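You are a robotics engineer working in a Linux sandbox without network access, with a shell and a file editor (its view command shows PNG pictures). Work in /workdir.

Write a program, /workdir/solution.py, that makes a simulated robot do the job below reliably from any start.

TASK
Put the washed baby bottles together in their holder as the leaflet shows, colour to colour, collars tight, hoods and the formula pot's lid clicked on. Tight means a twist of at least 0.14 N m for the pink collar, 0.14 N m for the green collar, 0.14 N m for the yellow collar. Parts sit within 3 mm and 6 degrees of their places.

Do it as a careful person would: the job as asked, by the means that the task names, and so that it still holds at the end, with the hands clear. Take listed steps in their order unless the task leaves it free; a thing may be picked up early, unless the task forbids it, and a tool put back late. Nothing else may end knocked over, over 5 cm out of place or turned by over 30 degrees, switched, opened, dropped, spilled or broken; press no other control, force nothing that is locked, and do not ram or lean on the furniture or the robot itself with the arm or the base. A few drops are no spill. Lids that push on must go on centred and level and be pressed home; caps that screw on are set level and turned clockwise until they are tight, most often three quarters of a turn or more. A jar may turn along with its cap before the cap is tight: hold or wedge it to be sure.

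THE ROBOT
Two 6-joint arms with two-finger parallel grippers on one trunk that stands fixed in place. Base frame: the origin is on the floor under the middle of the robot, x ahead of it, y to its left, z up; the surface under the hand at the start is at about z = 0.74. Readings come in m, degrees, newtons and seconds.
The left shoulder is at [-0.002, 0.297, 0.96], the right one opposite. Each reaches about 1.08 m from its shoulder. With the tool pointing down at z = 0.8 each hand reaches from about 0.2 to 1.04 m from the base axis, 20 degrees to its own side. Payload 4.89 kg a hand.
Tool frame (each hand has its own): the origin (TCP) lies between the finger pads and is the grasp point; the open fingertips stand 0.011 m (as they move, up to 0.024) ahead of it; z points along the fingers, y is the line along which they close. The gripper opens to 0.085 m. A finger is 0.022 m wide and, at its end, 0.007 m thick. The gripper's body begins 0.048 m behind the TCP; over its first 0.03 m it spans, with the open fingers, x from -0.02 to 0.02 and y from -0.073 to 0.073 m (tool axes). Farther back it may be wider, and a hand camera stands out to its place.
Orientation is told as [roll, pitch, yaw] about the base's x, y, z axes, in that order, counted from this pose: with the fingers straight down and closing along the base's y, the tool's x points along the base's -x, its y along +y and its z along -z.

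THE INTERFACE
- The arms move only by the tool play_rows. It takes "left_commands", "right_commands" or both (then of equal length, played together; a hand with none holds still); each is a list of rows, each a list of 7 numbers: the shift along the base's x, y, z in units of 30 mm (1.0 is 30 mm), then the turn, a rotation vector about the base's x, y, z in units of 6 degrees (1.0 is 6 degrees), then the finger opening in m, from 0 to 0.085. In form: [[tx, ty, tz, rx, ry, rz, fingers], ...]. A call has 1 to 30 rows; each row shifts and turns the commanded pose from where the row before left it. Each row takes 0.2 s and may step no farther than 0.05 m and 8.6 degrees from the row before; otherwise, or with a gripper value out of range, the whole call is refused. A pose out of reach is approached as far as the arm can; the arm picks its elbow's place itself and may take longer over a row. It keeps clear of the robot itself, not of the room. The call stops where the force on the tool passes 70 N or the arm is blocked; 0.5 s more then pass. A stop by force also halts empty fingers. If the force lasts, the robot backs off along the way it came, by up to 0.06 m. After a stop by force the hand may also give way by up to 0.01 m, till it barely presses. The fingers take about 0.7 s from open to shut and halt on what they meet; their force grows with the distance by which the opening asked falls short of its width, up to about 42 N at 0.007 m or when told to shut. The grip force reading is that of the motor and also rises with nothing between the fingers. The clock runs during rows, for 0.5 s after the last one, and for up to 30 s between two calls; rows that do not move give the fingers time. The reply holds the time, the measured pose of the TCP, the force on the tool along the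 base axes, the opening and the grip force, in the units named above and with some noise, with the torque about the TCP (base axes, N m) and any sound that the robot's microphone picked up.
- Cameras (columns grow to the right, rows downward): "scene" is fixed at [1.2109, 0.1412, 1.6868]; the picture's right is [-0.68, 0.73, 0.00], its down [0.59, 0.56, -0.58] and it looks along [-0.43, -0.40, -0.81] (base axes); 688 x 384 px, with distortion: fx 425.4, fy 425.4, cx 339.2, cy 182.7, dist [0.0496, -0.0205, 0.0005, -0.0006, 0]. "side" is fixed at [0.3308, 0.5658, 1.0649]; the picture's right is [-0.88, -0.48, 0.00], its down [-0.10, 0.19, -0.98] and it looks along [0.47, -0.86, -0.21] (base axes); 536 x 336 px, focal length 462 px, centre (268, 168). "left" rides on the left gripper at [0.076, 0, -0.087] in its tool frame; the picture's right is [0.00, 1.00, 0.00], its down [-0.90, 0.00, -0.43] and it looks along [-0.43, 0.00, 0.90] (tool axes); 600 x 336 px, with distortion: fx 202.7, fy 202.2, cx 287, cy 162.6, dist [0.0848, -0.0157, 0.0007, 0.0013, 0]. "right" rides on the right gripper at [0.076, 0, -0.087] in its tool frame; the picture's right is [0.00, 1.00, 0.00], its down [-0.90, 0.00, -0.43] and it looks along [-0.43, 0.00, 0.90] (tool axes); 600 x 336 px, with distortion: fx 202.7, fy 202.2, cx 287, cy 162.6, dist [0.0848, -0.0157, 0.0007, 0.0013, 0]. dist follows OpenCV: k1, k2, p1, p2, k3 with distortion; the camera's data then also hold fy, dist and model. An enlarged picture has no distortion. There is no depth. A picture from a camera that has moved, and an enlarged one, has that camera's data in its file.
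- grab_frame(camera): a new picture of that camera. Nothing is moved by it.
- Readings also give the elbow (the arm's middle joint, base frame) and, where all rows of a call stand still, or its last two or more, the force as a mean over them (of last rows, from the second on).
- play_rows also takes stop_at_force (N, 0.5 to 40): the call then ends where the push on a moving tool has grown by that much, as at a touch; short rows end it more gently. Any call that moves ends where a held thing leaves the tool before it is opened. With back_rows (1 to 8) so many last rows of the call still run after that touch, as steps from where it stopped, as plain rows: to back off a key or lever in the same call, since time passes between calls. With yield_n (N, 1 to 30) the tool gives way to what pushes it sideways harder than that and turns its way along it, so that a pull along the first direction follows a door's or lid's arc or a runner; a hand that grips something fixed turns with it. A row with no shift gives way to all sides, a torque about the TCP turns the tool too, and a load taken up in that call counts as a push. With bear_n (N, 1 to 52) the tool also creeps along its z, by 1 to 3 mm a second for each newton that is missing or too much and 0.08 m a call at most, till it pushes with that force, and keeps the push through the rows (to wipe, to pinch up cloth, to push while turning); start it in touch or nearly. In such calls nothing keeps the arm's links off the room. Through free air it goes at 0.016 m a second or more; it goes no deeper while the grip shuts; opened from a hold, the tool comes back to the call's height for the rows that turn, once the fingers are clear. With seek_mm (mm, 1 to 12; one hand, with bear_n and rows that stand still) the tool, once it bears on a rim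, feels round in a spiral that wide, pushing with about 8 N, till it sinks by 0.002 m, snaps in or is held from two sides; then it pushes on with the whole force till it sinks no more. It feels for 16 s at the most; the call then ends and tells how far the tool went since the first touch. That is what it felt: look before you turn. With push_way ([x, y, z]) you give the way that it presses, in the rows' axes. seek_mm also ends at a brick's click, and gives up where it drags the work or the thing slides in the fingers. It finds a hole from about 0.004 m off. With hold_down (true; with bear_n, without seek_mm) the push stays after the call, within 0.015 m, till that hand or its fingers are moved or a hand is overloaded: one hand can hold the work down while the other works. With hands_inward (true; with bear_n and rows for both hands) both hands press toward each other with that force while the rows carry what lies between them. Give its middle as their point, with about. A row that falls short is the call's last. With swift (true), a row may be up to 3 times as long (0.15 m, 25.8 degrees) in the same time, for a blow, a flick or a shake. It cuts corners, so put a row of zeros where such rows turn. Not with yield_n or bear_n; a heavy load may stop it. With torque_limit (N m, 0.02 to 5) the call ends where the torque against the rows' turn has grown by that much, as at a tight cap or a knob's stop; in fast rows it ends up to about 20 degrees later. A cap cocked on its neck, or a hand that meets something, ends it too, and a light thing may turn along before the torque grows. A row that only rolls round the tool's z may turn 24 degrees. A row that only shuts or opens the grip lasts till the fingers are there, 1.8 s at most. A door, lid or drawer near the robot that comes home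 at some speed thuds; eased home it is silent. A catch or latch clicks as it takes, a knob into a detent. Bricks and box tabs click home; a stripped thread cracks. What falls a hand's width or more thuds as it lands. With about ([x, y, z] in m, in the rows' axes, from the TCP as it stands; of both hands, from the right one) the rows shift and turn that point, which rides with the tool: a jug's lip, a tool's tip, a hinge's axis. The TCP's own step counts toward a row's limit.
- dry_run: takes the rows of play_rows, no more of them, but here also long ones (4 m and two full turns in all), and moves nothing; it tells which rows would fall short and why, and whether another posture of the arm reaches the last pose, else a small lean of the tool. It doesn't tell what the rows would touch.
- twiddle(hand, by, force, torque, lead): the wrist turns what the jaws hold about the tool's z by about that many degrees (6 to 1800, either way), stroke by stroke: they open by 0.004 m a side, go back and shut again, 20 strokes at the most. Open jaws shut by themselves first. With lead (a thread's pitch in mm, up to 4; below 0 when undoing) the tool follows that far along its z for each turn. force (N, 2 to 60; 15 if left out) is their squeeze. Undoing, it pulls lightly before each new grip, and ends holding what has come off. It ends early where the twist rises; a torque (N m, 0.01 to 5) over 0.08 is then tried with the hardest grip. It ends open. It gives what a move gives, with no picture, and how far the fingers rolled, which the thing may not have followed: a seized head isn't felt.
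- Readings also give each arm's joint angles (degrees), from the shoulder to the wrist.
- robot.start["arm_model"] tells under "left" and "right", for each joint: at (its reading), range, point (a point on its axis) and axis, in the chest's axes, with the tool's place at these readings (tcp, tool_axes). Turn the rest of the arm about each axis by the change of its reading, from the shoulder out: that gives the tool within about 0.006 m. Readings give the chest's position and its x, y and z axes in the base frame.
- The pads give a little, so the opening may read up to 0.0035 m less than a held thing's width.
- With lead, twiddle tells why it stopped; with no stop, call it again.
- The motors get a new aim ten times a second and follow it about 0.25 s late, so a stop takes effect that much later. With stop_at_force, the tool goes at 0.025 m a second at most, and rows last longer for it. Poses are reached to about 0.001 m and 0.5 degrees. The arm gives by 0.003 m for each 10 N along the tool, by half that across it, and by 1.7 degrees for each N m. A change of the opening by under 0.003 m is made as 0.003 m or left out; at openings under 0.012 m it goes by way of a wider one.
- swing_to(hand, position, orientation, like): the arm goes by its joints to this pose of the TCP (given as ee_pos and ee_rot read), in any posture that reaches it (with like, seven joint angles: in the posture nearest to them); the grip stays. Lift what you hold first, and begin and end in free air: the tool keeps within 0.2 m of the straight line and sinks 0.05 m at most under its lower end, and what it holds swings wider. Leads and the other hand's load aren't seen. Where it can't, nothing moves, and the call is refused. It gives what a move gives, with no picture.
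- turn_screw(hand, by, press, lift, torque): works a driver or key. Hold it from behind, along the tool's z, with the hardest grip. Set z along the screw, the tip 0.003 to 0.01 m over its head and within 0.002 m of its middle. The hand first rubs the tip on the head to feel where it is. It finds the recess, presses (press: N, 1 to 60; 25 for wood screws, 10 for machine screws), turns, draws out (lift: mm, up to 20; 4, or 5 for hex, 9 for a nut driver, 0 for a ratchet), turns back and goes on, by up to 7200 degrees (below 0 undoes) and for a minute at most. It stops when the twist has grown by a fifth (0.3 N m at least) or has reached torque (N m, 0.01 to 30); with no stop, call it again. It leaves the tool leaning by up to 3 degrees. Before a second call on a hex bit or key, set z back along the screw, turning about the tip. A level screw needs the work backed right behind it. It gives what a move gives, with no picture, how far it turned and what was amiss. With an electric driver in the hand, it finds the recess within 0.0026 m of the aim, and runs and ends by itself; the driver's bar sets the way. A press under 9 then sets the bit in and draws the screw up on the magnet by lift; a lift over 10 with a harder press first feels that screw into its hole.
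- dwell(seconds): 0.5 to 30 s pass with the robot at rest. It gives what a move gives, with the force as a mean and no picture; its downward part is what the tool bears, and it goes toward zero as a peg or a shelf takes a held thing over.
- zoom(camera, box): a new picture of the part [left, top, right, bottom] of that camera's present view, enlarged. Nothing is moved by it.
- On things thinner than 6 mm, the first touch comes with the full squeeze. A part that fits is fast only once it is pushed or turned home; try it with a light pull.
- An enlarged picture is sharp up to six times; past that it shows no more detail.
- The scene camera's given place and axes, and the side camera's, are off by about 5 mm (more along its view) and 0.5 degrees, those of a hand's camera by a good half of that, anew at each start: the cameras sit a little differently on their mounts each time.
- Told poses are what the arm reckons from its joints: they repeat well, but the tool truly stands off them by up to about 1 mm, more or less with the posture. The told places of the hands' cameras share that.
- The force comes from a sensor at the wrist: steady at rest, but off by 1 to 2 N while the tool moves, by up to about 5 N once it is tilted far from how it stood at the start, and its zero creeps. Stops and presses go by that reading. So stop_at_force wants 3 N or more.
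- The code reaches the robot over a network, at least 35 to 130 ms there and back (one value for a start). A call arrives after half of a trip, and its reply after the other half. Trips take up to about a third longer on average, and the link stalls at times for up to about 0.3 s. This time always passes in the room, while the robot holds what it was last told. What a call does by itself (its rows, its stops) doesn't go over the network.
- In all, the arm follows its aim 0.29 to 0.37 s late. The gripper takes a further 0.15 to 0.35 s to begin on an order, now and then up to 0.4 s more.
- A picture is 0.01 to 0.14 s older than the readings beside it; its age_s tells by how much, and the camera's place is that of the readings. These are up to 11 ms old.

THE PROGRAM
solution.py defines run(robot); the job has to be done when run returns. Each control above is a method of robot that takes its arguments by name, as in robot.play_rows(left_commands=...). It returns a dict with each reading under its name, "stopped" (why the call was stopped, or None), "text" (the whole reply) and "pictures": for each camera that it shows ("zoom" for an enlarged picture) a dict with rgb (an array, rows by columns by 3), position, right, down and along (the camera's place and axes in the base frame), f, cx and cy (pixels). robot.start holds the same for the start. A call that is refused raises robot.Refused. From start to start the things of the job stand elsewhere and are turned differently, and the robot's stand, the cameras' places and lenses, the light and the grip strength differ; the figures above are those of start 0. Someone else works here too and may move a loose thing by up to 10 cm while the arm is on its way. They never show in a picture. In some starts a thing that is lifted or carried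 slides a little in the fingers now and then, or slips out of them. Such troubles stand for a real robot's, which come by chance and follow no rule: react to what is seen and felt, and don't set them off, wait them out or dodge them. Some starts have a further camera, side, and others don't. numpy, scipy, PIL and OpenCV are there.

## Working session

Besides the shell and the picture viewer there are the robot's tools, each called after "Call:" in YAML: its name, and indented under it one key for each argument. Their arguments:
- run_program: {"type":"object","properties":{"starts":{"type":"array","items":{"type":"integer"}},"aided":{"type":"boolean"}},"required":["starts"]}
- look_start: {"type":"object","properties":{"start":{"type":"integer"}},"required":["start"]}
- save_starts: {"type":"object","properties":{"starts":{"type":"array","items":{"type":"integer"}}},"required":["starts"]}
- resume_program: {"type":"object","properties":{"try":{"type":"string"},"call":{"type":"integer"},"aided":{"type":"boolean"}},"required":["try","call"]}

Start 0 reads:
time: 0.0
left_ee_pos: [0.5604, 0.0185, 1.0894]
left_ee_rot: [0.0, 0.0, 0.0]
left_force: [0.0, 0.0, 0.0]
left_ft_torque: [0.0, 0.0, 0.0]
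left_gripper_width: 0.0853
left_grasp_force: 0.0
left_joint angles: [26.7, 18.8, 0.0, 75.8, 94.5, 90.0, 26.7]
left_elbow: [0.179, 0.3522, 1.3619]
right_ee_pos: [0.483, -0.3681, 1.0676]
right_ee_rot: [0.0, 0.0, 0.0]
right_force: [0.0, 0.0, 0.0]
right_ft_torque: [0.0, 0.0, 0.0]
right_gripper_width: 0.0853
right_grasp_force: 0.0
right_joint angles: [-11.4, -11.1, 0.0, 111.0, 99.9, 90.0, -11.4]
right_elbow: [-0.019, -0.397, 1.3771]
chest position: [0.0, 0.0002, 0.9601]
chest axes: [[1.0, 0.0004, 0.0], [-0.0004, 1.0, 0.0], [0.0, 0.0, 1.0]]
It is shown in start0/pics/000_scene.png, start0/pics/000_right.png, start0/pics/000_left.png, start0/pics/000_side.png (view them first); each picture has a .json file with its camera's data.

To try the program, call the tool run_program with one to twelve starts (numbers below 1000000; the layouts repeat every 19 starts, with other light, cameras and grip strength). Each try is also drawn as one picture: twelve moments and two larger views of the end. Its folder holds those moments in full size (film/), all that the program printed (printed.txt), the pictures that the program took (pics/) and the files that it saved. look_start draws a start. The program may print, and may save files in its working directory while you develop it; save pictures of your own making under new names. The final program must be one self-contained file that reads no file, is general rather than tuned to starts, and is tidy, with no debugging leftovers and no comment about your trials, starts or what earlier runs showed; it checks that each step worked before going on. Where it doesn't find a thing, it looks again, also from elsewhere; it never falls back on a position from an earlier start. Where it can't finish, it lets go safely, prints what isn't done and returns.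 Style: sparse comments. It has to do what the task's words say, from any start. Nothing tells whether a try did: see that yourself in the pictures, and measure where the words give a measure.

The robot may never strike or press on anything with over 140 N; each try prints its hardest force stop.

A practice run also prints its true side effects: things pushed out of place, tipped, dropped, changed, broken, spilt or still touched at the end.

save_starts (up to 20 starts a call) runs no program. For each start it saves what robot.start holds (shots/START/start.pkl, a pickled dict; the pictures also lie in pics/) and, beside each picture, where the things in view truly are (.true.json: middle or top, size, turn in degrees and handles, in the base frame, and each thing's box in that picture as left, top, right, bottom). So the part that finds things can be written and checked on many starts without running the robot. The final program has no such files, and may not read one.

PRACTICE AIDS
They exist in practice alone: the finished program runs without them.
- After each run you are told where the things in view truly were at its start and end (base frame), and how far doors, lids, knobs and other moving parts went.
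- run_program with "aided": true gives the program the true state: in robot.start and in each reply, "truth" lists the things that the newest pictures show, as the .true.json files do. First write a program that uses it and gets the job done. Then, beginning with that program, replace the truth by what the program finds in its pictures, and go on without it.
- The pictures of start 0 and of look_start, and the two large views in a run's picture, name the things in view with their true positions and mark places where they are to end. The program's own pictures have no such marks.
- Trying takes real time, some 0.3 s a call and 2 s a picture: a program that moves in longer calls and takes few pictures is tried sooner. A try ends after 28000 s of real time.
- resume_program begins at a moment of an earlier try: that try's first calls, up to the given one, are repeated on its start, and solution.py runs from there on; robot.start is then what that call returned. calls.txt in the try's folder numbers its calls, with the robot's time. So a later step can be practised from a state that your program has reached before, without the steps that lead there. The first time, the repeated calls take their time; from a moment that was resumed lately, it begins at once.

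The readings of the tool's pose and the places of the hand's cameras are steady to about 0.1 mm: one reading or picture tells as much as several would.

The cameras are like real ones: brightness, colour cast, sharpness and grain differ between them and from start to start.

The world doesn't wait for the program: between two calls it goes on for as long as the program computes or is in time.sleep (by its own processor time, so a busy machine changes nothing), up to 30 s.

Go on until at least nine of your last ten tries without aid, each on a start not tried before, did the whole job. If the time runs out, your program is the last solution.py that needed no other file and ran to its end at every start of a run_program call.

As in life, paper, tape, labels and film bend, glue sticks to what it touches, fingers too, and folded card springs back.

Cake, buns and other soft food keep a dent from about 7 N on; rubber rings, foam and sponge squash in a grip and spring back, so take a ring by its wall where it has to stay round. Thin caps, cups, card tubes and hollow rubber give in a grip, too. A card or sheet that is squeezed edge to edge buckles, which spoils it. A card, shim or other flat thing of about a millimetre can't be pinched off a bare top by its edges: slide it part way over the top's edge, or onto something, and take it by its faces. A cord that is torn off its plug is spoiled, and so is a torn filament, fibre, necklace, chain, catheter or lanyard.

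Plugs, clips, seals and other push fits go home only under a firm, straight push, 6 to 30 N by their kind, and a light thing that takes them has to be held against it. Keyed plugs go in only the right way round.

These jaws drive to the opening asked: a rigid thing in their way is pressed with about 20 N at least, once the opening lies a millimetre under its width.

```bash
cd /workdir; ls -laR . | head -50; cat start0/pics/*.json; nproc; free -g; python3 -c "import cv2, scipy, numpy, sys; print(cv2.__version__, scipy.__version__, numpy.__version__, sys.version)"; pip list 2>/dev/null
```

```text
.:
total 16
drwxr-xr-x  4 agent agent 4096 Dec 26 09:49 .
drwxr-xr-x 22 root  root  4096 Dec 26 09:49 ..
drwxr-xr-x  2 agent agent 4096 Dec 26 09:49 pics
drwxr-xr-x  3 agent agent 4096 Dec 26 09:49 start0

./pics:
total 8
drwxr-xr-x 2 agent agent 4096 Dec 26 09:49 .
drwxr-xr-x 4 agent agent 4096 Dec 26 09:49 ..

./start0:
total 12
drwxr-xr-x 3 agent agent 4096 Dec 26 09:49 .
drwxr-xr-x 4 agent agent 4096 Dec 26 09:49 ..
drwxr-xr-x 2 agent agent 4096 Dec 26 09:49 pics

./start0/pics:
total 1260
drwxr-xr-x 2 agent agent   4096 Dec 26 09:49 .
drwxr-xr-x 3 agent agent   4096 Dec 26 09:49 ..
-rw-r--r-- 1 agent agent    274 Jan  1  1970 000_left.json
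-rw-r--r-- 1 agent agent 325808 Jan  1  1970 000_left.png
-rw-r--r-- 1 agent agent    275 Jan  1  1970 000_right.json
-rw-r--r-- 1 agent agent 264092 Jan  1  1970 000_right.png
-rw-r--r-- 1 agent agent    275 Jan  1  1970 000_scene.json
-rw-r--r-- 1 agent agent 358351 Jan  1  1970 000_scene.png
-rw-r--r-- 1 agent agent    197 Jan  1  1970 000_side.json
-rw-r--r-- 1 agent agent 311001 Jan  1  1970 000_side.png
{"position": [0.4846, 0.0187, 1.177], "right": [-0.0003, 1.0, -0.0002], "down": [0.9025, 0.0003, 0.4306], "along": [0.4306, -0.0001, -0.9025], "f": 202.7, "cx": 287.0, "cy": 162.6, "fy": 202.2, "dist": [0.0848, -0.0157, 0.0007, 0.0013, 0], "model": "radial", "age_s": 0.047}{"position": [0.4073, -0.3674, 1.1536], "right": [-0.0009, 1.0, -0.0004], "down": [0.9022, 0.001, 0.4312], "along": [0.4312, -0.0001, -0.9022], "f": 202.7, "cx": 287.0, "cy": 162.6, "fy": 202.2, "dist": [0.0848, -0.0157, 0.0007, 0.0013, 0], "model": "radial", "age_s": 0.027}{"position": [1.2109, 0.1412, 1.6868], "right": [-0.6832, 0.7302, 0.0], "down": [0.5932, 0.555, -0.5831], "along": [-0.4258, -0.3984, -0.8124], "f": 425.4, "cx": 339.2, "cy": 182.7, "fy": 425.4, "dist": [0.0496, -0.0205, 0.0005, -0.0006, 0], "model": "radial", "age_s": 0.05}{"position": [0.3308, 0.5658, 1.0649], "right": [-0.8762, -0.482, 0.0], "down": [-0.1025, 0.1863, -0.9771], "along": [0.471, -0.8562, -0.2126], "f": 461.6, "cx": 268.0, "cy": 168.0, "age_s": 0.044}2
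               total        used        free      shared  buff/cache   available
Mem:               3           0           3           0           0           3
Swap:              0           0           0
4.12.0 1.16.1 2.3.5 3.13.15 (main, Aug  5 2026, 12:25:43) [GCC 15.3.0]
```

View /workdir/start0/pics/000_scene.png

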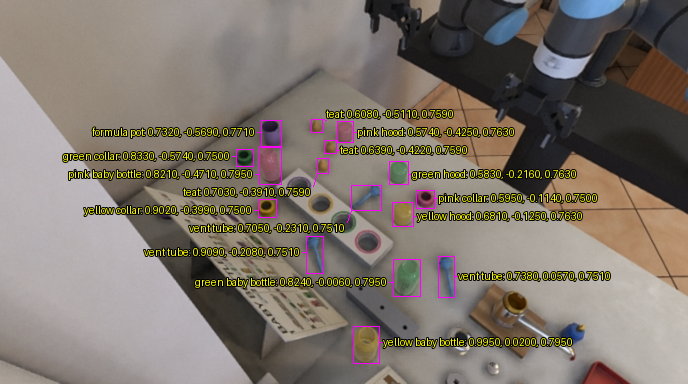

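View /workdir/start0/pics/000_right.png

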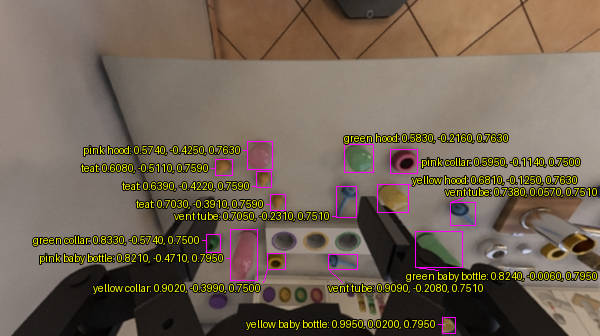

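View /workdir/start0/pics/000_left.png

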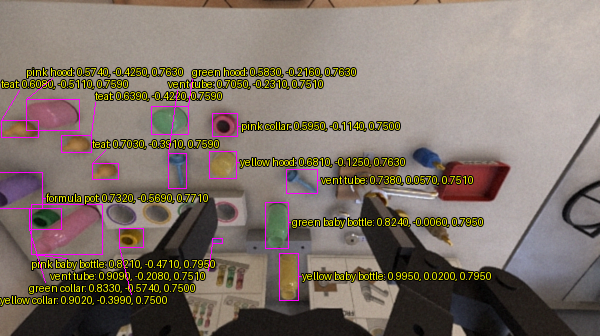

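View /workdir/start0/pics/000_side.png

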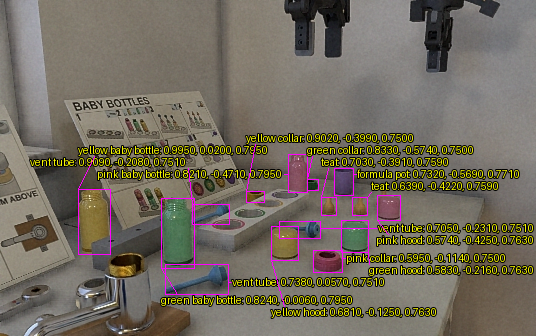

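```bash
cd /workdir; cat > solution.py <<'EOF'
import numpy as np, pickle
def run(robot):
    s = robot.start
    for k, v in s.items():
        if k != 'pictures':
            print(k, v)
    for k, v in s['pictures'].items():
        print(k, {a: (b if a != 'rgb' else b.shape) for a, b in v.items()})
    r = robot.zoom(camera='side', box=[60, 85, 260, 230])
    print({a: (b if a != 'rgb' else b.shape) for a, b in r['pictures']['zoom'].items()})
    print(r['text'])
    robot.zoom(camera='side', box=[65, 95, 165, 160])
    robot.zoom(camera='side', box=[130, 95, 230, 160])
    robot.zoom(camera='side', box=[85, 150, 185, 225])
    robot.zoom(camera='side', box=[150, 150, 250, 215])
    robot.zoom(camera='side', box=[270, 140, 420, 240])
    robot.zoom(camera='side', box=[150, 190, 380, 310])
    robot.zoom(camera='scene', box=[220, 100, 460, 280])
    robot.zoom(camera='right', box=[200, 130, 440, 300])
EOF
```

```text
(no output)
```

Call:
run_program:
  starts: [0]
  aided: true

```text
start 0: the program ran to its end; ended at 1 s after 9 calls; force stops 0; side effects: none; picture: runs/001_start0/film.png
truly, at the start (base frame, m): pink baby bottle middle [0.821, -0.471, 0.795], turned 53.0 degrees; vent tube middle [0.738, 0.057, 0.751], turned -42.0 degrees; teat middle [0.703, -0.391, 0.759], turned 116.0 degrees; green baby bottle middle [0.824, -0.006, 0.795], turned 106.0 degrees; vent tube middle [0.909, -0.208, 0.751], turned -29.0 degrees; teat middle [0.639, -0.422, 0.759], turned 172.0 degrees; yellow baby bottle middle [0.995, 0.02, 0.795], turned 24.0 degrees; vent tube middle [0.705, -0.231, 0.751], turned -100.0 degrees; teat middle [0.608, -0.511, 0.759], turned -98.0 degrees; formula pot middle [0.732, -0.569, 0.771], turned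 77.0 degrees; pink collar middle [0.595, -0.114, 0.75], turned -67.0 degrees; pink hood middle [0.574, -0.425, 0.763], turned -14.0 degrees; green collar middle [0.833, -0.574, 0.75], turned -80.0 degrees; green hood middle [0.583, -0.216, 0.763], turned 56.0 degrees; yellow collar middle [0.902, -0.399, 0.75], turned 63.0 degrees; yellow hood middle [0.681, -0.125, 0.763], turned -5.0 degrees
truly, at the end (base frame, m): pink baby bottle middle [0.821, -0.471, 0.795], turned 53.0 degrees; vent tube middle [0.738, 0.057, 0.751], turned -42.0 degrees; teat middle [0.703, -0.391, 0.759], turned 116.0 degrees; green baby bottle middle [0.824, -0.006, 0.795], turned 106.0 degrees; vent tube middle [0.909, -0.208, 0.751], turned -29.0 degrees; teat middle [0.639, -0.422, 0.759], turned 172.0 degrees; yellow baby bottle middle [0.995, 0.02, 0.795], turned 24.0 degrees; vent tube middle [0.705, -0.231, 0.751], turned -100.0 degrees; teat middle [0.608, -0.511, 0.759], turned -98.0 degrees; formula pot middle [0.732, -0.569, 0.771], turned 77.0 degrees; pink collar middle [0.595, -0.114, 0.75], turned -67.0 degrees; pink hood middle [0.574, -0.425, 0.763], turned -14.0 degrees; green collar middle [0.833, -0.574, 0.75], turned -80.0 degrees; green hood middle [0.583, -0.216, 0.763], turned 56.0 degrees; yellow collar middle [0.902, -0.399, 0.75], turned 63.0 degrees; yellow hood middle [0.681, -0.125, 0.763], turned -5.0 degrees
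lse, False], 'tcp': [0.5602, 0.0183, 0.1293], 'tool_axes': [[-1.0, -0.0001, 0.0001], [-0.0001, 1.0, 0.0001], [-0.0001, 0.0001, -1.0]]}, 'right': {'at': [-11.39, -11.11, 0.0, 111.02, 99.94, 89.99, -11.39], 'range': [[-170.0, 170.0], [-95.0, 112.0], [0.0, 0.0], [2.0, 164.0], [-66.0, 273.0], [-170.0, 170.0], [-175.0, 175.0]], 'point': [[0.06, -0.42, 0.0], [0.0873, -0.2847, 0.0], [0.0873, -0.2847, 0.0], [-0.0189, -0.397, 0.417], [0.3597, -0.4732, 0.3496], [0.3847, -0.3487, 0.3496], [0.4828, -0.3685, 0.2496]], 'axis': [[0.0, 0.0, 1.0], [0.1975, 0.9803, 0.0], [0.0, 0.0, 0.0], [0.1975, 0.9803, 0.0], [-0.1975, -0.9803, 0.0], [-0.9803, 0.1975, -0.0006], [0.0006, 0.0, -1.0]], 'slides': [False, False, False, False, False, False, False], 'tcp': [0.4829, -0.3685, 0.1076], 'tool_axes': [[-1.0, 0.0, -0.0006], [0.0, 1.0, 0.0], [0.0006, 0.0, -1.0]]}}
scene {'position': array([1.2109, 0.1412, 1.6868]), 'right': array([-0.6832,  0.7302,  0.    ]), 'down': array([ 0.5932,  0.555 , -0.5831]), 'along': array([-0.4258, -0.3984, -0.8124]), 'f': 425.4, 'cx': 339.2, 'cy': 182.7, 'fy': 425.4, 'dist': array([ 0.0496, -0.0205,  0.0005, -0.0006,  0.    ]), 'model': 'radial', 'age_s': 0.05, 'rgb': (384, 688, 3)}
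right {'position': array([ 0.4073, -0.3674,  1.1536]), 'right': array([-9.e-04,  1.e+00, -4.e-04]), 'down': array([0.9022, 0.001 , 0.4312]), 'along': array([ 4.312e-01, -1.000e-04, -9.022e-01]), 'f': 202.7, 'cx': 287.0, 'cy': 162.6, 'fy': 202.2, 'dist': array([ 0.0848, -0.0157,  0.0007,  0.0013,  0.    ]), 'model': 'radial', 'age_s': 0.027, 'rgb': (336, 600, 3)}
left {'position': array([0.4846, 0.0187, 1.177 ]), 'right': array([-3.e-04,  1.e+00, -2.e-04]), 'down': array([9.025e-01, 3.000e-04, 4.306e-01]), 'along': array([ 4.306e-01, -1.000e-04, -9.025e-01]), 'f': 202.7, 'cx': 287.0, 'cy': 162.6, 'fy': 202.2, 'dist': array([ 0.0848, -0.0157,  0.0007,  0.0013,  0.    ]), 'model': 'radial', 'age_s': 0.047, 'rgb': (336, 600, 3)}
side {'position': array([0.3308, 0.5658, 1.0649]), 'right': array([-0.8762, -0.482 ,  0.    ]), 'down': array([-0.1025,  0.1863, -0.9771]), 'along': array([ 0.471 , -0.8562, -0.2126]), 'f': 461.6, 'cx': 268.0, 'cy': 168.0, 'age_s': 0.044, 'rgb': (336, 536, 3)}
{'position': array([0.3308, 0.5658, 1.0649]), 'right': array([-0.8762, -0.482 ,  0.    ]), 'down': array([-0.1025,  0.1863, -0.9771]), 'along': array([ 0.471 , -0.8562, -0.2126]), 'f': 1069.6, 'cx': 518.3, 'cy': 192.3, 'age_s': 0.024, 'rgb': (336, 536, 3)}
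2.32 times; it has an f, cx and cy of its own
```

Call:
save_starts:
  starts: [0,1,2,3,4,5,6,7,8,9,10,11,12,13,14,15,16,17,18]

```text
shots/0: start.pkl, pics/000_scene.true.json, pics/000_right.true.json, pics/000_left.true.json, pics/000_side.true.json
shots/1: start.pkl, pics/000_scene.true.json, pics/000_right.true.json, pics/000_left.true.json, pics/000_side.true.json
shots/2: start.pkl, pics/000_scene.true.json, pics/000_right.true.json, pics/000_left.true.json, pics/000_side.true.json
shots/3: start.pkl, pics/000_scene.true.json, pics/000_right.true.json, pics/000_left.true.json, pics/000_side.true.json
shots/4: start.pkl, pics/000_scene.true.json, pics/000_right.true.json, pics/000_left.true.json, pics/000_side.true.json
shots/5: start.pkl, pics/000_scene.true.json, pics/000_right.true.json, pics/000_left.true.json, pics/000_side.true.json
shots/6: start.pkl, pics/000_scene.true.json, pics/000_right.true.json, pics/000_left.true.json, pics/000_side.true.json
shots/7: start.pkl, pics/000_scene.true.json, pics/000_right.true.json, pics/000_left.true.json, pics/000_side.true.json
shots/8: start.pkl, pics/000_scene.true.json, pics/000_right.true.json, pics/000_left.true.json, pics/000_side.true.json
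shots/9: start.pkl, pics/000_scene.true.json, pics/000_right.true.json, pics/000_left.true.json, pics/000_side.true.json
shots/10: start.pkl, pics/000_scene.true.json, pics/000_right.true.json, pics/000_left.true.json, pics/000_side.true.json
shots/11: start.pkl, pics/000_scene.true.json, pics/000_right.true.json, pics/000_left.true.json, pics/000_side.true.json
shots/12: start.pkl, pics/000_scene.true.json, pics/000_right.true.json, pics/000_left.true.json, pics/000_side.true.json
shots/13: start.pkl, pics/000_scene.true.json, pics/000_right.true.json, pics/000_left.true.json, pics/000_side.true.json
shots/14: start.pkl, pics/000_scene.true.json, pics/000_right.true.json, pics/000_left.true.json, pics/000_side.true.json
shots/15: start.pkl, pics/000_scene.true.json, pics/000_right.true.json, pics/000_left.true.json, pics/000_side.true.json
shots/16: start.pkl, pics/000_scene.true.json, pics/000_right.true.json, pics/000_left.true.json, pics/000_side.true.json
shots/17: start.pkl, pics/000_scene.true.json, pics/000_right.true.json, pics/000_left.true.json, pics/000_side.true.json
shots/18: start.pkl, pics/000_scene.true.json, pics/000_right.true.json, pics/000_left.true.json, pics/000_side.true.json
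```

```bash
cd /workdir; ls -R runs/001_start0 | head -50; cat runs/001_start0/printed.txt | cut -c1-3000; cat shots/0/pics/000_scene.true.json; ls shots/*/pics | head -40
```

```text
runs/001_start0:
calls.txt
film
film.png
pics
printed.txt
solution.py

runs/001_start0/film:
00_0s.png
01_0s.png
02_0s.png
03_0s.png
04_0s.png
05_0s.png
06_1s.png
07_1s.png
08_1s.png
09_1s.png
10_1s.png
11_1s.png

runs/001_start0/pics:
000_left.json
000_left.png
000_right.json
000_right.png
000_scene.json
000_scene.png
000_side.json
000_side.png
001_zoom.json
001_zoom.png
002_zoom.json
002_zoom.png
003_zoom.json
003_zoom.png
004_zoom.json
004_zoom.png
005_zoom.json
005_zoom.png
006_zoom.json
006_zoom.png
007_zoom.json
007_zoom.png
008_zoom.json
008_zoom.png
009_zoom.json
009_zoom.png
stopped None
text time: 0.0
left_ee_pos: [0.5604, 0.0185, 1.0894]
left_ee_rot: [0.0, 0.0, 0.0]
left_force: [0.0, 0.0, 0.0]
left_ft_torque: [0.0, 0.0, 0.0]
left_gripper_width: 0.0853
left_grasp_force: 0.0
left_joint angles: [26.7, 18.8, 0.0, 75.8, 94.5, 90.0, 26.7]
left_elbow: [0.179, 0.3522, 1.3619]
right_ee_pos: [0.483, -0.3681, 1.0676]
right_ee_rot: [0.0, 0.0, 0.0]
right_force: [0.0, 0.0, 0.0]
right_ft_torque: [0.0, 0.0, 0.0]
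right_gripper_width: 0.0853
right_grasp_force: 0.0
right_joint angles: [-11.4, -11.1, 0.0, 111.0, 99.9, 90.0, -11.4]
right_elbow: [-0.019, -0.397, 1.3771]
chest position: [0.0, 0.0002, 0.9601]
chest axes: [[1.0, 0.0004, 0.0], [-0.0004, 1.0, 0.0], [0.0, 0.0, 1.0]]
time 0.0
left_ee_pos [0.5604, 0.0185, 1.0894]
left_ee_rot [0.0, 0.0, 0.0]
left_force [0.0, 0.0, 0.0]
left_ft_torque [0.0, 0.0, 0.0]
left_gripper_width 0.0853
left_grasp_force 0.0
left_joint angles [26.7, 18.8, 0.0, 75.8, 94.5, 90.0, 26.7]
left_elbow [0.179, 0.3522, 1.3619]
right_ee_pos [0.483, -0.3681, 1.0676]
right_ee_rot [0.0, 0.0, 0.0]
right_force [0.0, 0.0, 0.0]
right_ft_torque [0.0, 0.0, 0.0]
right_gripper_width 0.0853
right_grasp_force 0.0
right_joint angles [-11.4, -11.1, 0.0, 111.0, 99.9, 90.0, -11.4]
right_elbow [-0.019, -0.397, 1.3771]
chest position [0.0, 0.0002, 0.9601]
chest axes [[1.0, 0.0004, 0.0], [-0.0004, 1.0, 0.0], [0.0, 0.0, 1.0]]
truth [{'name': 'pink baby bottle', 'centre': [0.821, -0.471, 0.795], 'size': [0.05, 0.05, 0.11], 'yaw': 53.0, 'tilt': 0, 'foot_top_z': [0.74, 0.85]}, {'name': 'vent tube', 'centre': [0.738, 0.057, 0.751], 'size': [0.034, 0.034, 0.093], 'yaw': -42.0, 'tilt': 80, 'foot_top_z': [0.727, 0.776]}, {'name': 'teat', 'centre': [0.703, -0.391, 0.759], 'size': [0.033, 0.033, 0.038], 'yaw': 116.0, 'tilt': 0, 'foot_top_z': [0.74, 0.778]}, {'name': 'green baby bottle', 'centre': [0.824, -0.006, 0.795], 'size': [0.05, 0.05, 0.11], 'yaw': 106.0, 'tilt': 0, 'foot_top_z': [0.74, 0.85]}, {'name': 'vent tube', 'centre': [0.909, -0.208, 0.751], 'size': [0.034, 0.034, 0.093], 'yaw': -29.0, 'tilt': 80, 'foot_top_z': [0.727, 0.776]}, {'name': 'teat', 'centre': [0.639, -0.422, 0.759], 'size': [0.033, 0.033, 0.038], 'yaw': 172.0, 'tilt': 0, 'foot_top_z': [0.74, 0.778]}, {'name': 'yellow baby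 bottle', 'centre': [0.995, 0.02, 0.795], 'size': [0.05, 0.05, 0.11], 'yaw': 24.0, 'tilt': 0, 'foot_top_z': [0.74, 0.85]}, {'name': 'vent tube', 'centre': [0.705, -0.231, 0.751], 'size': [0.034, 0.034, 0.093], 'yaw': -100.0, 'tilt': 80, 'foot_top_z': [0.727, 0.776]}, {'name': 'teat', 'centre': [0.608, -0.511, 0.759], 'size': [0.033, 0.033, 0.038], 'yaw': -98.0, 'tilt': 0, 'foot_top_z': [0.74, 0.778]}, {'name': 'formula pot', 'centre': [0.732, -0.569, 0.771], 'size': [0.05, 0.05, 0.062], 'yaw': 77.0, 'tilt': 0, 'foot_top_z': [0.74, 0.802]}, {'name': 'pink collar', 'centre': [0.595, -0.114, 0.75], 'size': [0.046, 0.046, 0.02], 'yaw': -67.0, 'tilt': 0, 'foot_top_z': [0.74, 0.76]}, {'name': 'pink hood', 'centre': [0.574, -0.425, 0.763], 'size': [0.047, 0.047, 0.046], 'yaw': -14.0, 'tilt': 0, 'foot_top_z': [0.74, 0.786]}, {'name': 'green collar', 'centre': [0.833, -0.574, 0.75], 'size': [0.046, 0.046, 0.02], 'yaw': -80.0, 'tilt': 0, 'foot_top_z': [0.74, 0.76]}, {'name': 'green hood', 'centre': [0.583, -0.216, 0.763], 'size': [0.047, 0.047, 0.046], 'yaw': 56.0, 'tilt': 0, 'foot_top_z': [0.74, 0.786]}, {'name': 'yellow collar', 'centre': [0.902, -0.399, 0.75], 'size': [0.046, 0.046, 0.02], 'yaw': 63.0, 'tilt': 0, 'foot_top_z': [0.74, 0.76]}, {'name': 'yellow hood', 'centre': [0.681, -0.125, 0.763], 'size': [0.047, 0.047, 0.046], 'yaw': -5.0, 'tilt': 0, 'foot_top_z': [0.74, 0.786]}]
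arm_model {'left': {'at': [26.71, 18.76, 0.0, 75.78, 94.53, 90.0, 26.72], 'range': [[-170.0, 170.0], [-95.0, 112.0], [0.0, 0.0], [2.0, 164.0], [-66.0, 273.0], [-170.0, 170.0], [-175.0, 175.0]], 'point': [[0.06, 0.42, 0.0], [-0.002, 0.2967, 0.0], [-0.002, 0.2967, 0.0], [0.1789, 0.3523, 0.4024], [0.528, 0.1766, 0.3714], [0.4709, 0.0632, 0.3714], [0.5602, 0.0182, 0.2714]], 'axis': [[0.0, 0.0, -1.0], [0.4496, 0.8933, 0.0], [0.0, 0.0, 0.0], [0.4496, 0.8933, 0.0], [-0.4496, -0.8933, 0.0], [0.8933, -0.4496, -0.0002], [0.0001, -0.0001, 1.0]], 'slides': [False, False, False, False, False, False, False], 'tcp': [0.5602, 0.0183, 0.1293], 'tool_axes': [[-1.0, -0.0001, 0.0001], [-0.0001, 1.0, 0.0001], [-0.0001, 0.0001, -1.0]]}, 'right': {'at': [-11.39, -11.11, 0.0, 111.02, 99.94, 89.99, -11.39], 'range': [[-170.0, 170.0], [-95.0, 112.0], [0.0, 0.0], [2.0, 164.0], [-66.0, 273.0], [-170.0, 170.0], [-175.0, 175.0]], 'point': [[0.06, -0.42, 0.0], [0.0873, -0.2847, 0.0], [0.0873, -0.2847, 0.0], [-0.0189, -0.397, 0.417], [0.3597, -0.4732, 0.3496], [0.3847, -0.3487, 0.3496], [0.4828, -0.3685, 0.2496]], 'axis': [[0.0, 0.0, 1.0], [0.1975, 0.9803, 0.0], [0.0, 0.0, 0.0], [0.1975, 0.9803, 0.0], [-0.1975, -0.9803, 0.0], [-0.9803, 0.1975, -0.0006], [0.0006, 0.0, -1.0]], 'slides': [False, False, False, False, False, False, False], 'tcp': [0.4829, -0.3685, 0.1076], 'tool_axes': [[-1.0, 0.0, -0.0006], [0.0, 1.0, 0.0], [0.0006, 0.0, -1.0]]}}
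scene {'position': array([1.2109, 0.1412, 1.6868]), 'right': array([-0.6832,  0.7302,  0.    ]), 'down': array([ 0.5932,  0.555 , -0.5831]), 'along': array([-0.4258, -0.3984, -0.8124]), 'f': 425.4, 'cx': 339.2, 'cy': 182.7, 'fy': 425.4, 'dist': array([ 0.0496, -0.0205,  0.0005, -0.0006,  0.    ]), 'model': 'radial', 'age_s': 0.05, 'rgb': (384, 688, 3)}
right {'position': array([ 0.4073, -0.3674,  1.1536]), 'right': array([-9.e-04,  1.e+00, -4.e-04]), 'down': array([0.9022, 0.001 , 0.4312]), 'along': array([ 4.312e-01, -1.000e-04, -9.022e-01]), 'f': 202.7, 'cx': 287.0, 'cy': 162.6, 'fy': 202.2, 'dist': array([ 0.0848, -0.0157,  0.0007,  0.0013,  0.    ]), 'model': 'radial', 'age_s': 0.027, 'rgb': (336, 600, 3)}
left {'position': array([0.4846, 0.0187, 1.177 ]), 'right': array([-3.e-04,  1.e+00, -2.e-04]), 'down': array([9.025e-01, 3.000e-04, 4.306e-01]), 'along': array([ 4.306e-01, -1.000e-04, -9.025e-01]), 'f': 202.7, 'cx': 287.0, 'cy': 162.6, 'fy': 202.2, 'dist': array([ 0.0848, -0.0157,  0.0007,  0.0013,  0.    ]), 'model': 'radial', 'age_s': 0.047, 'rgb': (336, 600, 3)}
side {'position': array([0.3308, 0.5658, 1.0649]), 'right': array([-0.8762, -0.482 ,  0.    ]), 'down': array([-0.1025,  0.1863, -0.9771]), 'along': array([ 0.471 , -0.8562, -0.2126]), 'f': 461.6, 'cx': 268.0, 'cy': 168.0, 'age_s': 0.044, 'rgb': (336, 536, 3)}
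{'position': array([0.3308, 0.5658, 1.0649]), 'right': array([-0.8762, -0.482 ,  0.    ]), 'down': array([-0.1025,  0.1863, -0.9771]), 'along': array([ 0.471 , -0.8562, -0.2126]), 'f': 1069.6, 'cx': 518.3, 'cy': 192.3, 'age_s': 0.024, 'rgb': (336, 536, 3)}
2.32 times; it has an f, cx and cy of its own
{"time_s": 0.0, "things": [{"name": "pink baby bottle", "centre": [0.821, -0.471, 0.795], "size": [0.05, 0.05, 0.11], "yaw": 53.0, "tilt": 0, "foot_top_z": [0.74, 0.85], "box": [259, 146, 281, 184]}, {"name": "vent tube", "centre": [0.738, 0.057, 0.751], "size": [0.034, 0.034, 0.093], "yaw": -42.0, "tilt": 80, "foot_top_z": [0.727, 0.776], "box": [438, 256, 454, 297]}, {"name": "teat", "centre": [0.703, -0.391, 0.759], "size": [0.033, 0.033, 0.038], "yaw": 116.0, "tilt": 0, "foot_top_z": [0.74, 0.778], "box": [317, 158, 328, 173]}, {"name": "green baby bottle", "centre": [0.824, -0.006, 0.795], "size": [0.05, 0.05, 0.11], "yaw": 106.0, "tilt": 0, "foot_top_z": [0.74, 0.85], "box": [393, 259, 420, 296]}, {"name": "vent tube", "centre": [0.909, -0.208, 0.751], "size": [0.034, 0.034, 0.093], "yaw": -29.0, "tilt": 80, "foot_top_z": [0.727, 0.776], "box": [306, 236, 323, 273]}, {"name": "teat", "centre": [0.639, -0.422, 0.759], "size": [0.033, 0.033, 0.038], "yaw": 172.0, "tilt": 0, "foot_top_z": [0.74, 0.778], "box": [324, 140, 336, 153]}, {"name": "yellow baby bottle", "centre": [0.995, 0.02, 0.795], "size": [0.05, 0.05, 0.11], "yaw": 24.0, "tilt": 0, "foot_top_z": [0.74, 0.85], "box": [353, 326, 379, 363]}, {"name": "vent tube", "centre": [0.705, -0.231, 0.751], "size": [0.034, 0.034, 0.093], "yaw": -100.0, "tilt": 80, "foot_top_z": [0.727, 0.776], "box": [351, 185, 381, 210]}, {"name": "teat", "centre": [0.608, -0.511, 0.759], "size": [0.033, 0.033, 0.038], "yaw": -98.0, "tilt":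 0, "foot_top_z": [0.74, 0.778], "box": [311, 119, 322, 132]}, {"name": "formula pot", "centre": [0.732, -0.569, 0.771], "size": [0.05, 0.05, 0.062], "yaw": 77.0, "tilt": 0, "foot_top_z": [0.74, 0.802], "box": [261, 120, 281, 147]}, {"name": "pink collar", "centre": [0.595, -0.114, 0.75], "size": [0.046, 0.046, 0.02], "yaw": -67.0, "tilt": 0, "foot_top_z": [0.74, 0.76], "box": [416, 190, 434, 208]}, {"name": "pink hood", "centre": [0.574, -0.425, 0.763], "size": [0.047, 0.047, 0.046], "yaw": -14.0, "tilt": 0, "foot_top_z": [0.74, 0.786], "box": [337, 121, 353, 142]}, {"name": "green collar", "centre": [0.833, -0.574, 0.75], "size": [0.046, 0.046, 0.02], "yaw": -80.0, "tilt": 0, "foot_top_z": [0.74, 0.76], "box": [236, 149, 253, 166]}, {"name": "green hood", "centre": [0.583, -0.216, 0.763], "size": [0.047, 0.047, 0.046], "yaw": 56.0, "tilt": 0, "foot_top_z": [0.74, 0.786], "box": [389, 161, 408, 184]}, {"name": "yellow collar", "centre": [0.902, -0.399, 0.75], "size": [0.046, 0.046, 0.02], "yaw": 63.0, "tilt": 0, "foot_top_z": [0.74, 0.76], "box": [258, 199, 276, 217]}, {"name": "yellow hood", "centre": [0.681, -0.125, 0.763], "size": [0.047, 0.047, 0.046], "yaw": -5.0, "tilt": 0, "foot_top_z": [0.74, 0.786], "box": [392, 202, 413, 226]}]}shots/0/pics:
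000_left.json
000_left.png
000_left.true.json
000_right.json
000_right.png
000_right.true.json
000_scene.json
000_scene.png
000_scene.true.json
000_side.json
000_side.png
000_side.true.json

shots/1/pics:
000_left.json
000_left.png
000_left.true.json
000_right.json
000_right.png
000_right.true.json
000_scene.json
000_scene.png
000_scene.true.json
000_side.json
000_side.png
000_side.true.json

shots/10/pics:
000_left.json
000_left.png
000_left.true.json
000_right.json
000_right.png
000_right.true.json
000_scene.json
000_scene.png
000_scene.true.json
000_side.json
000_side.png
```

View /workdir/runs/001_start0/film.png

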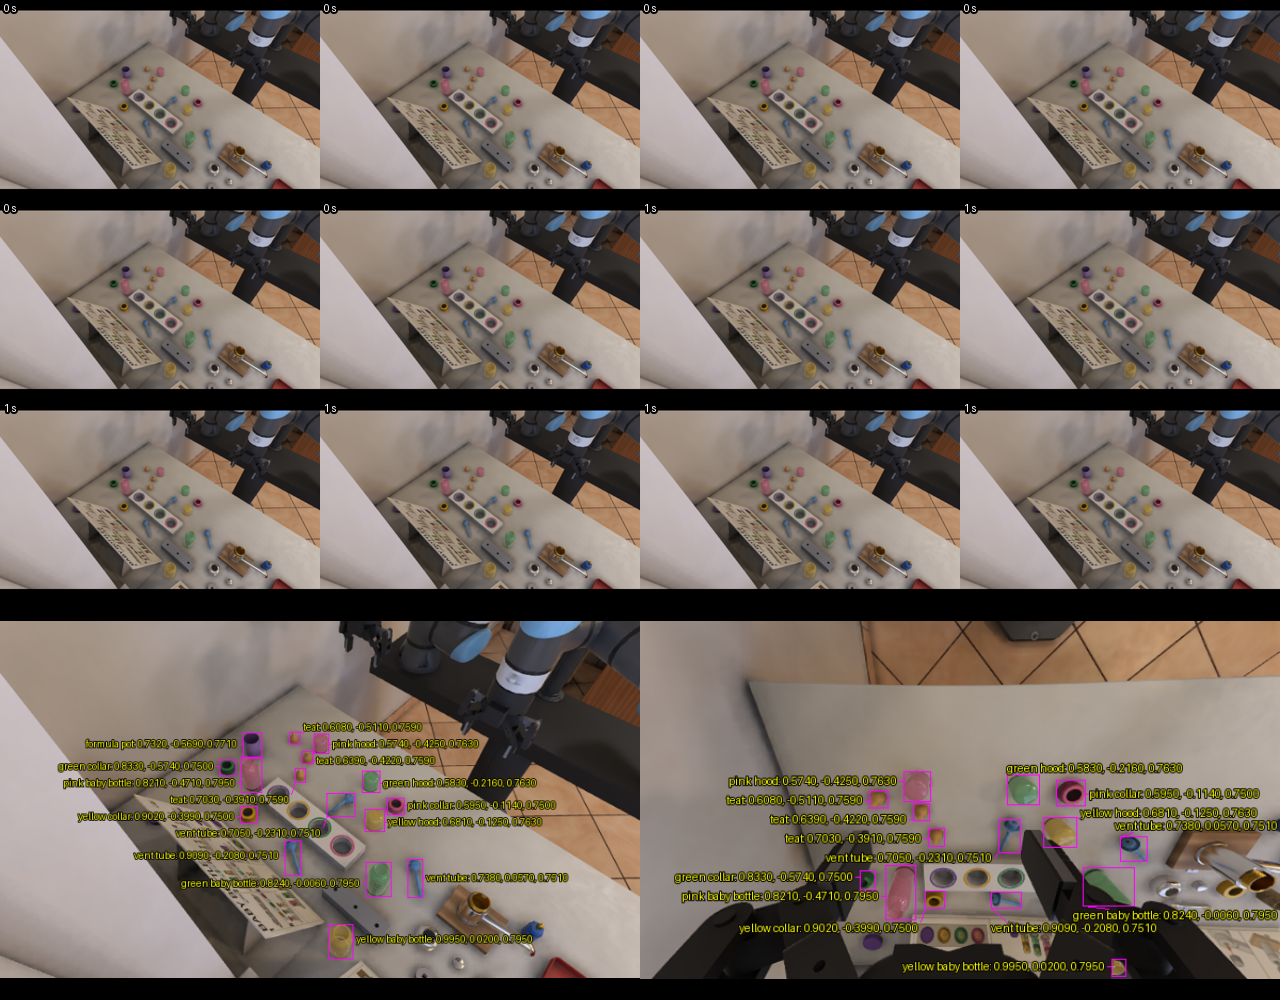

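```bash
cd /workdir; mkdir -p v; cat > tile.py <<'EOF'
import sys, cv2, numpy as np
def tile(ims, cols, scale=1.0, labels=None):
    ims=[cv2.resize(i,None,fx=scale,fy=scale,interpolation=cv2.INTER_CUBIC if scale>1 else cv2.INTER_AREA) for i in ims]
    h=max(i.shape[0] for i in ims); w=max(i.shape[1] for i in ims)
    rows=(len(ims)+cols-1)//cols
    o=np.zeros((rows*h,cols*w,3),np.uint8)
    for k,i in enumerate(ims):
        y,x=(k//cols)*h,(k%cols)*w
        o[y:y+i.shape[0],x:x+i.shape[1]]=i
        if labels: cv2.putText(o,str(labels[k]),(x+3,y+14),0,0.45,(255,255,0),1)
    return o
if __name__=='__main__':
    out=sys.argv[1]; cols=int(sys.argv[2]); sc=float(sys.argv[3])
    fs=sys.argv[4:]
    cv2.imwrite(out,tile([cv2.imread(f) for f in fs],cols,sc,['/'.join(f.split('/')[-3:]).replace('/pics','') for f in fs]))
EOF
python3 tile.py v/a.png 2 1.5 runs/001_start0/pics/00[2-5]_zoom.png; python3 tile.py v/b.png 2 1.2 runs/001_start0/pics/00[6-9]_zoom.png
```

```text
(no output)
```

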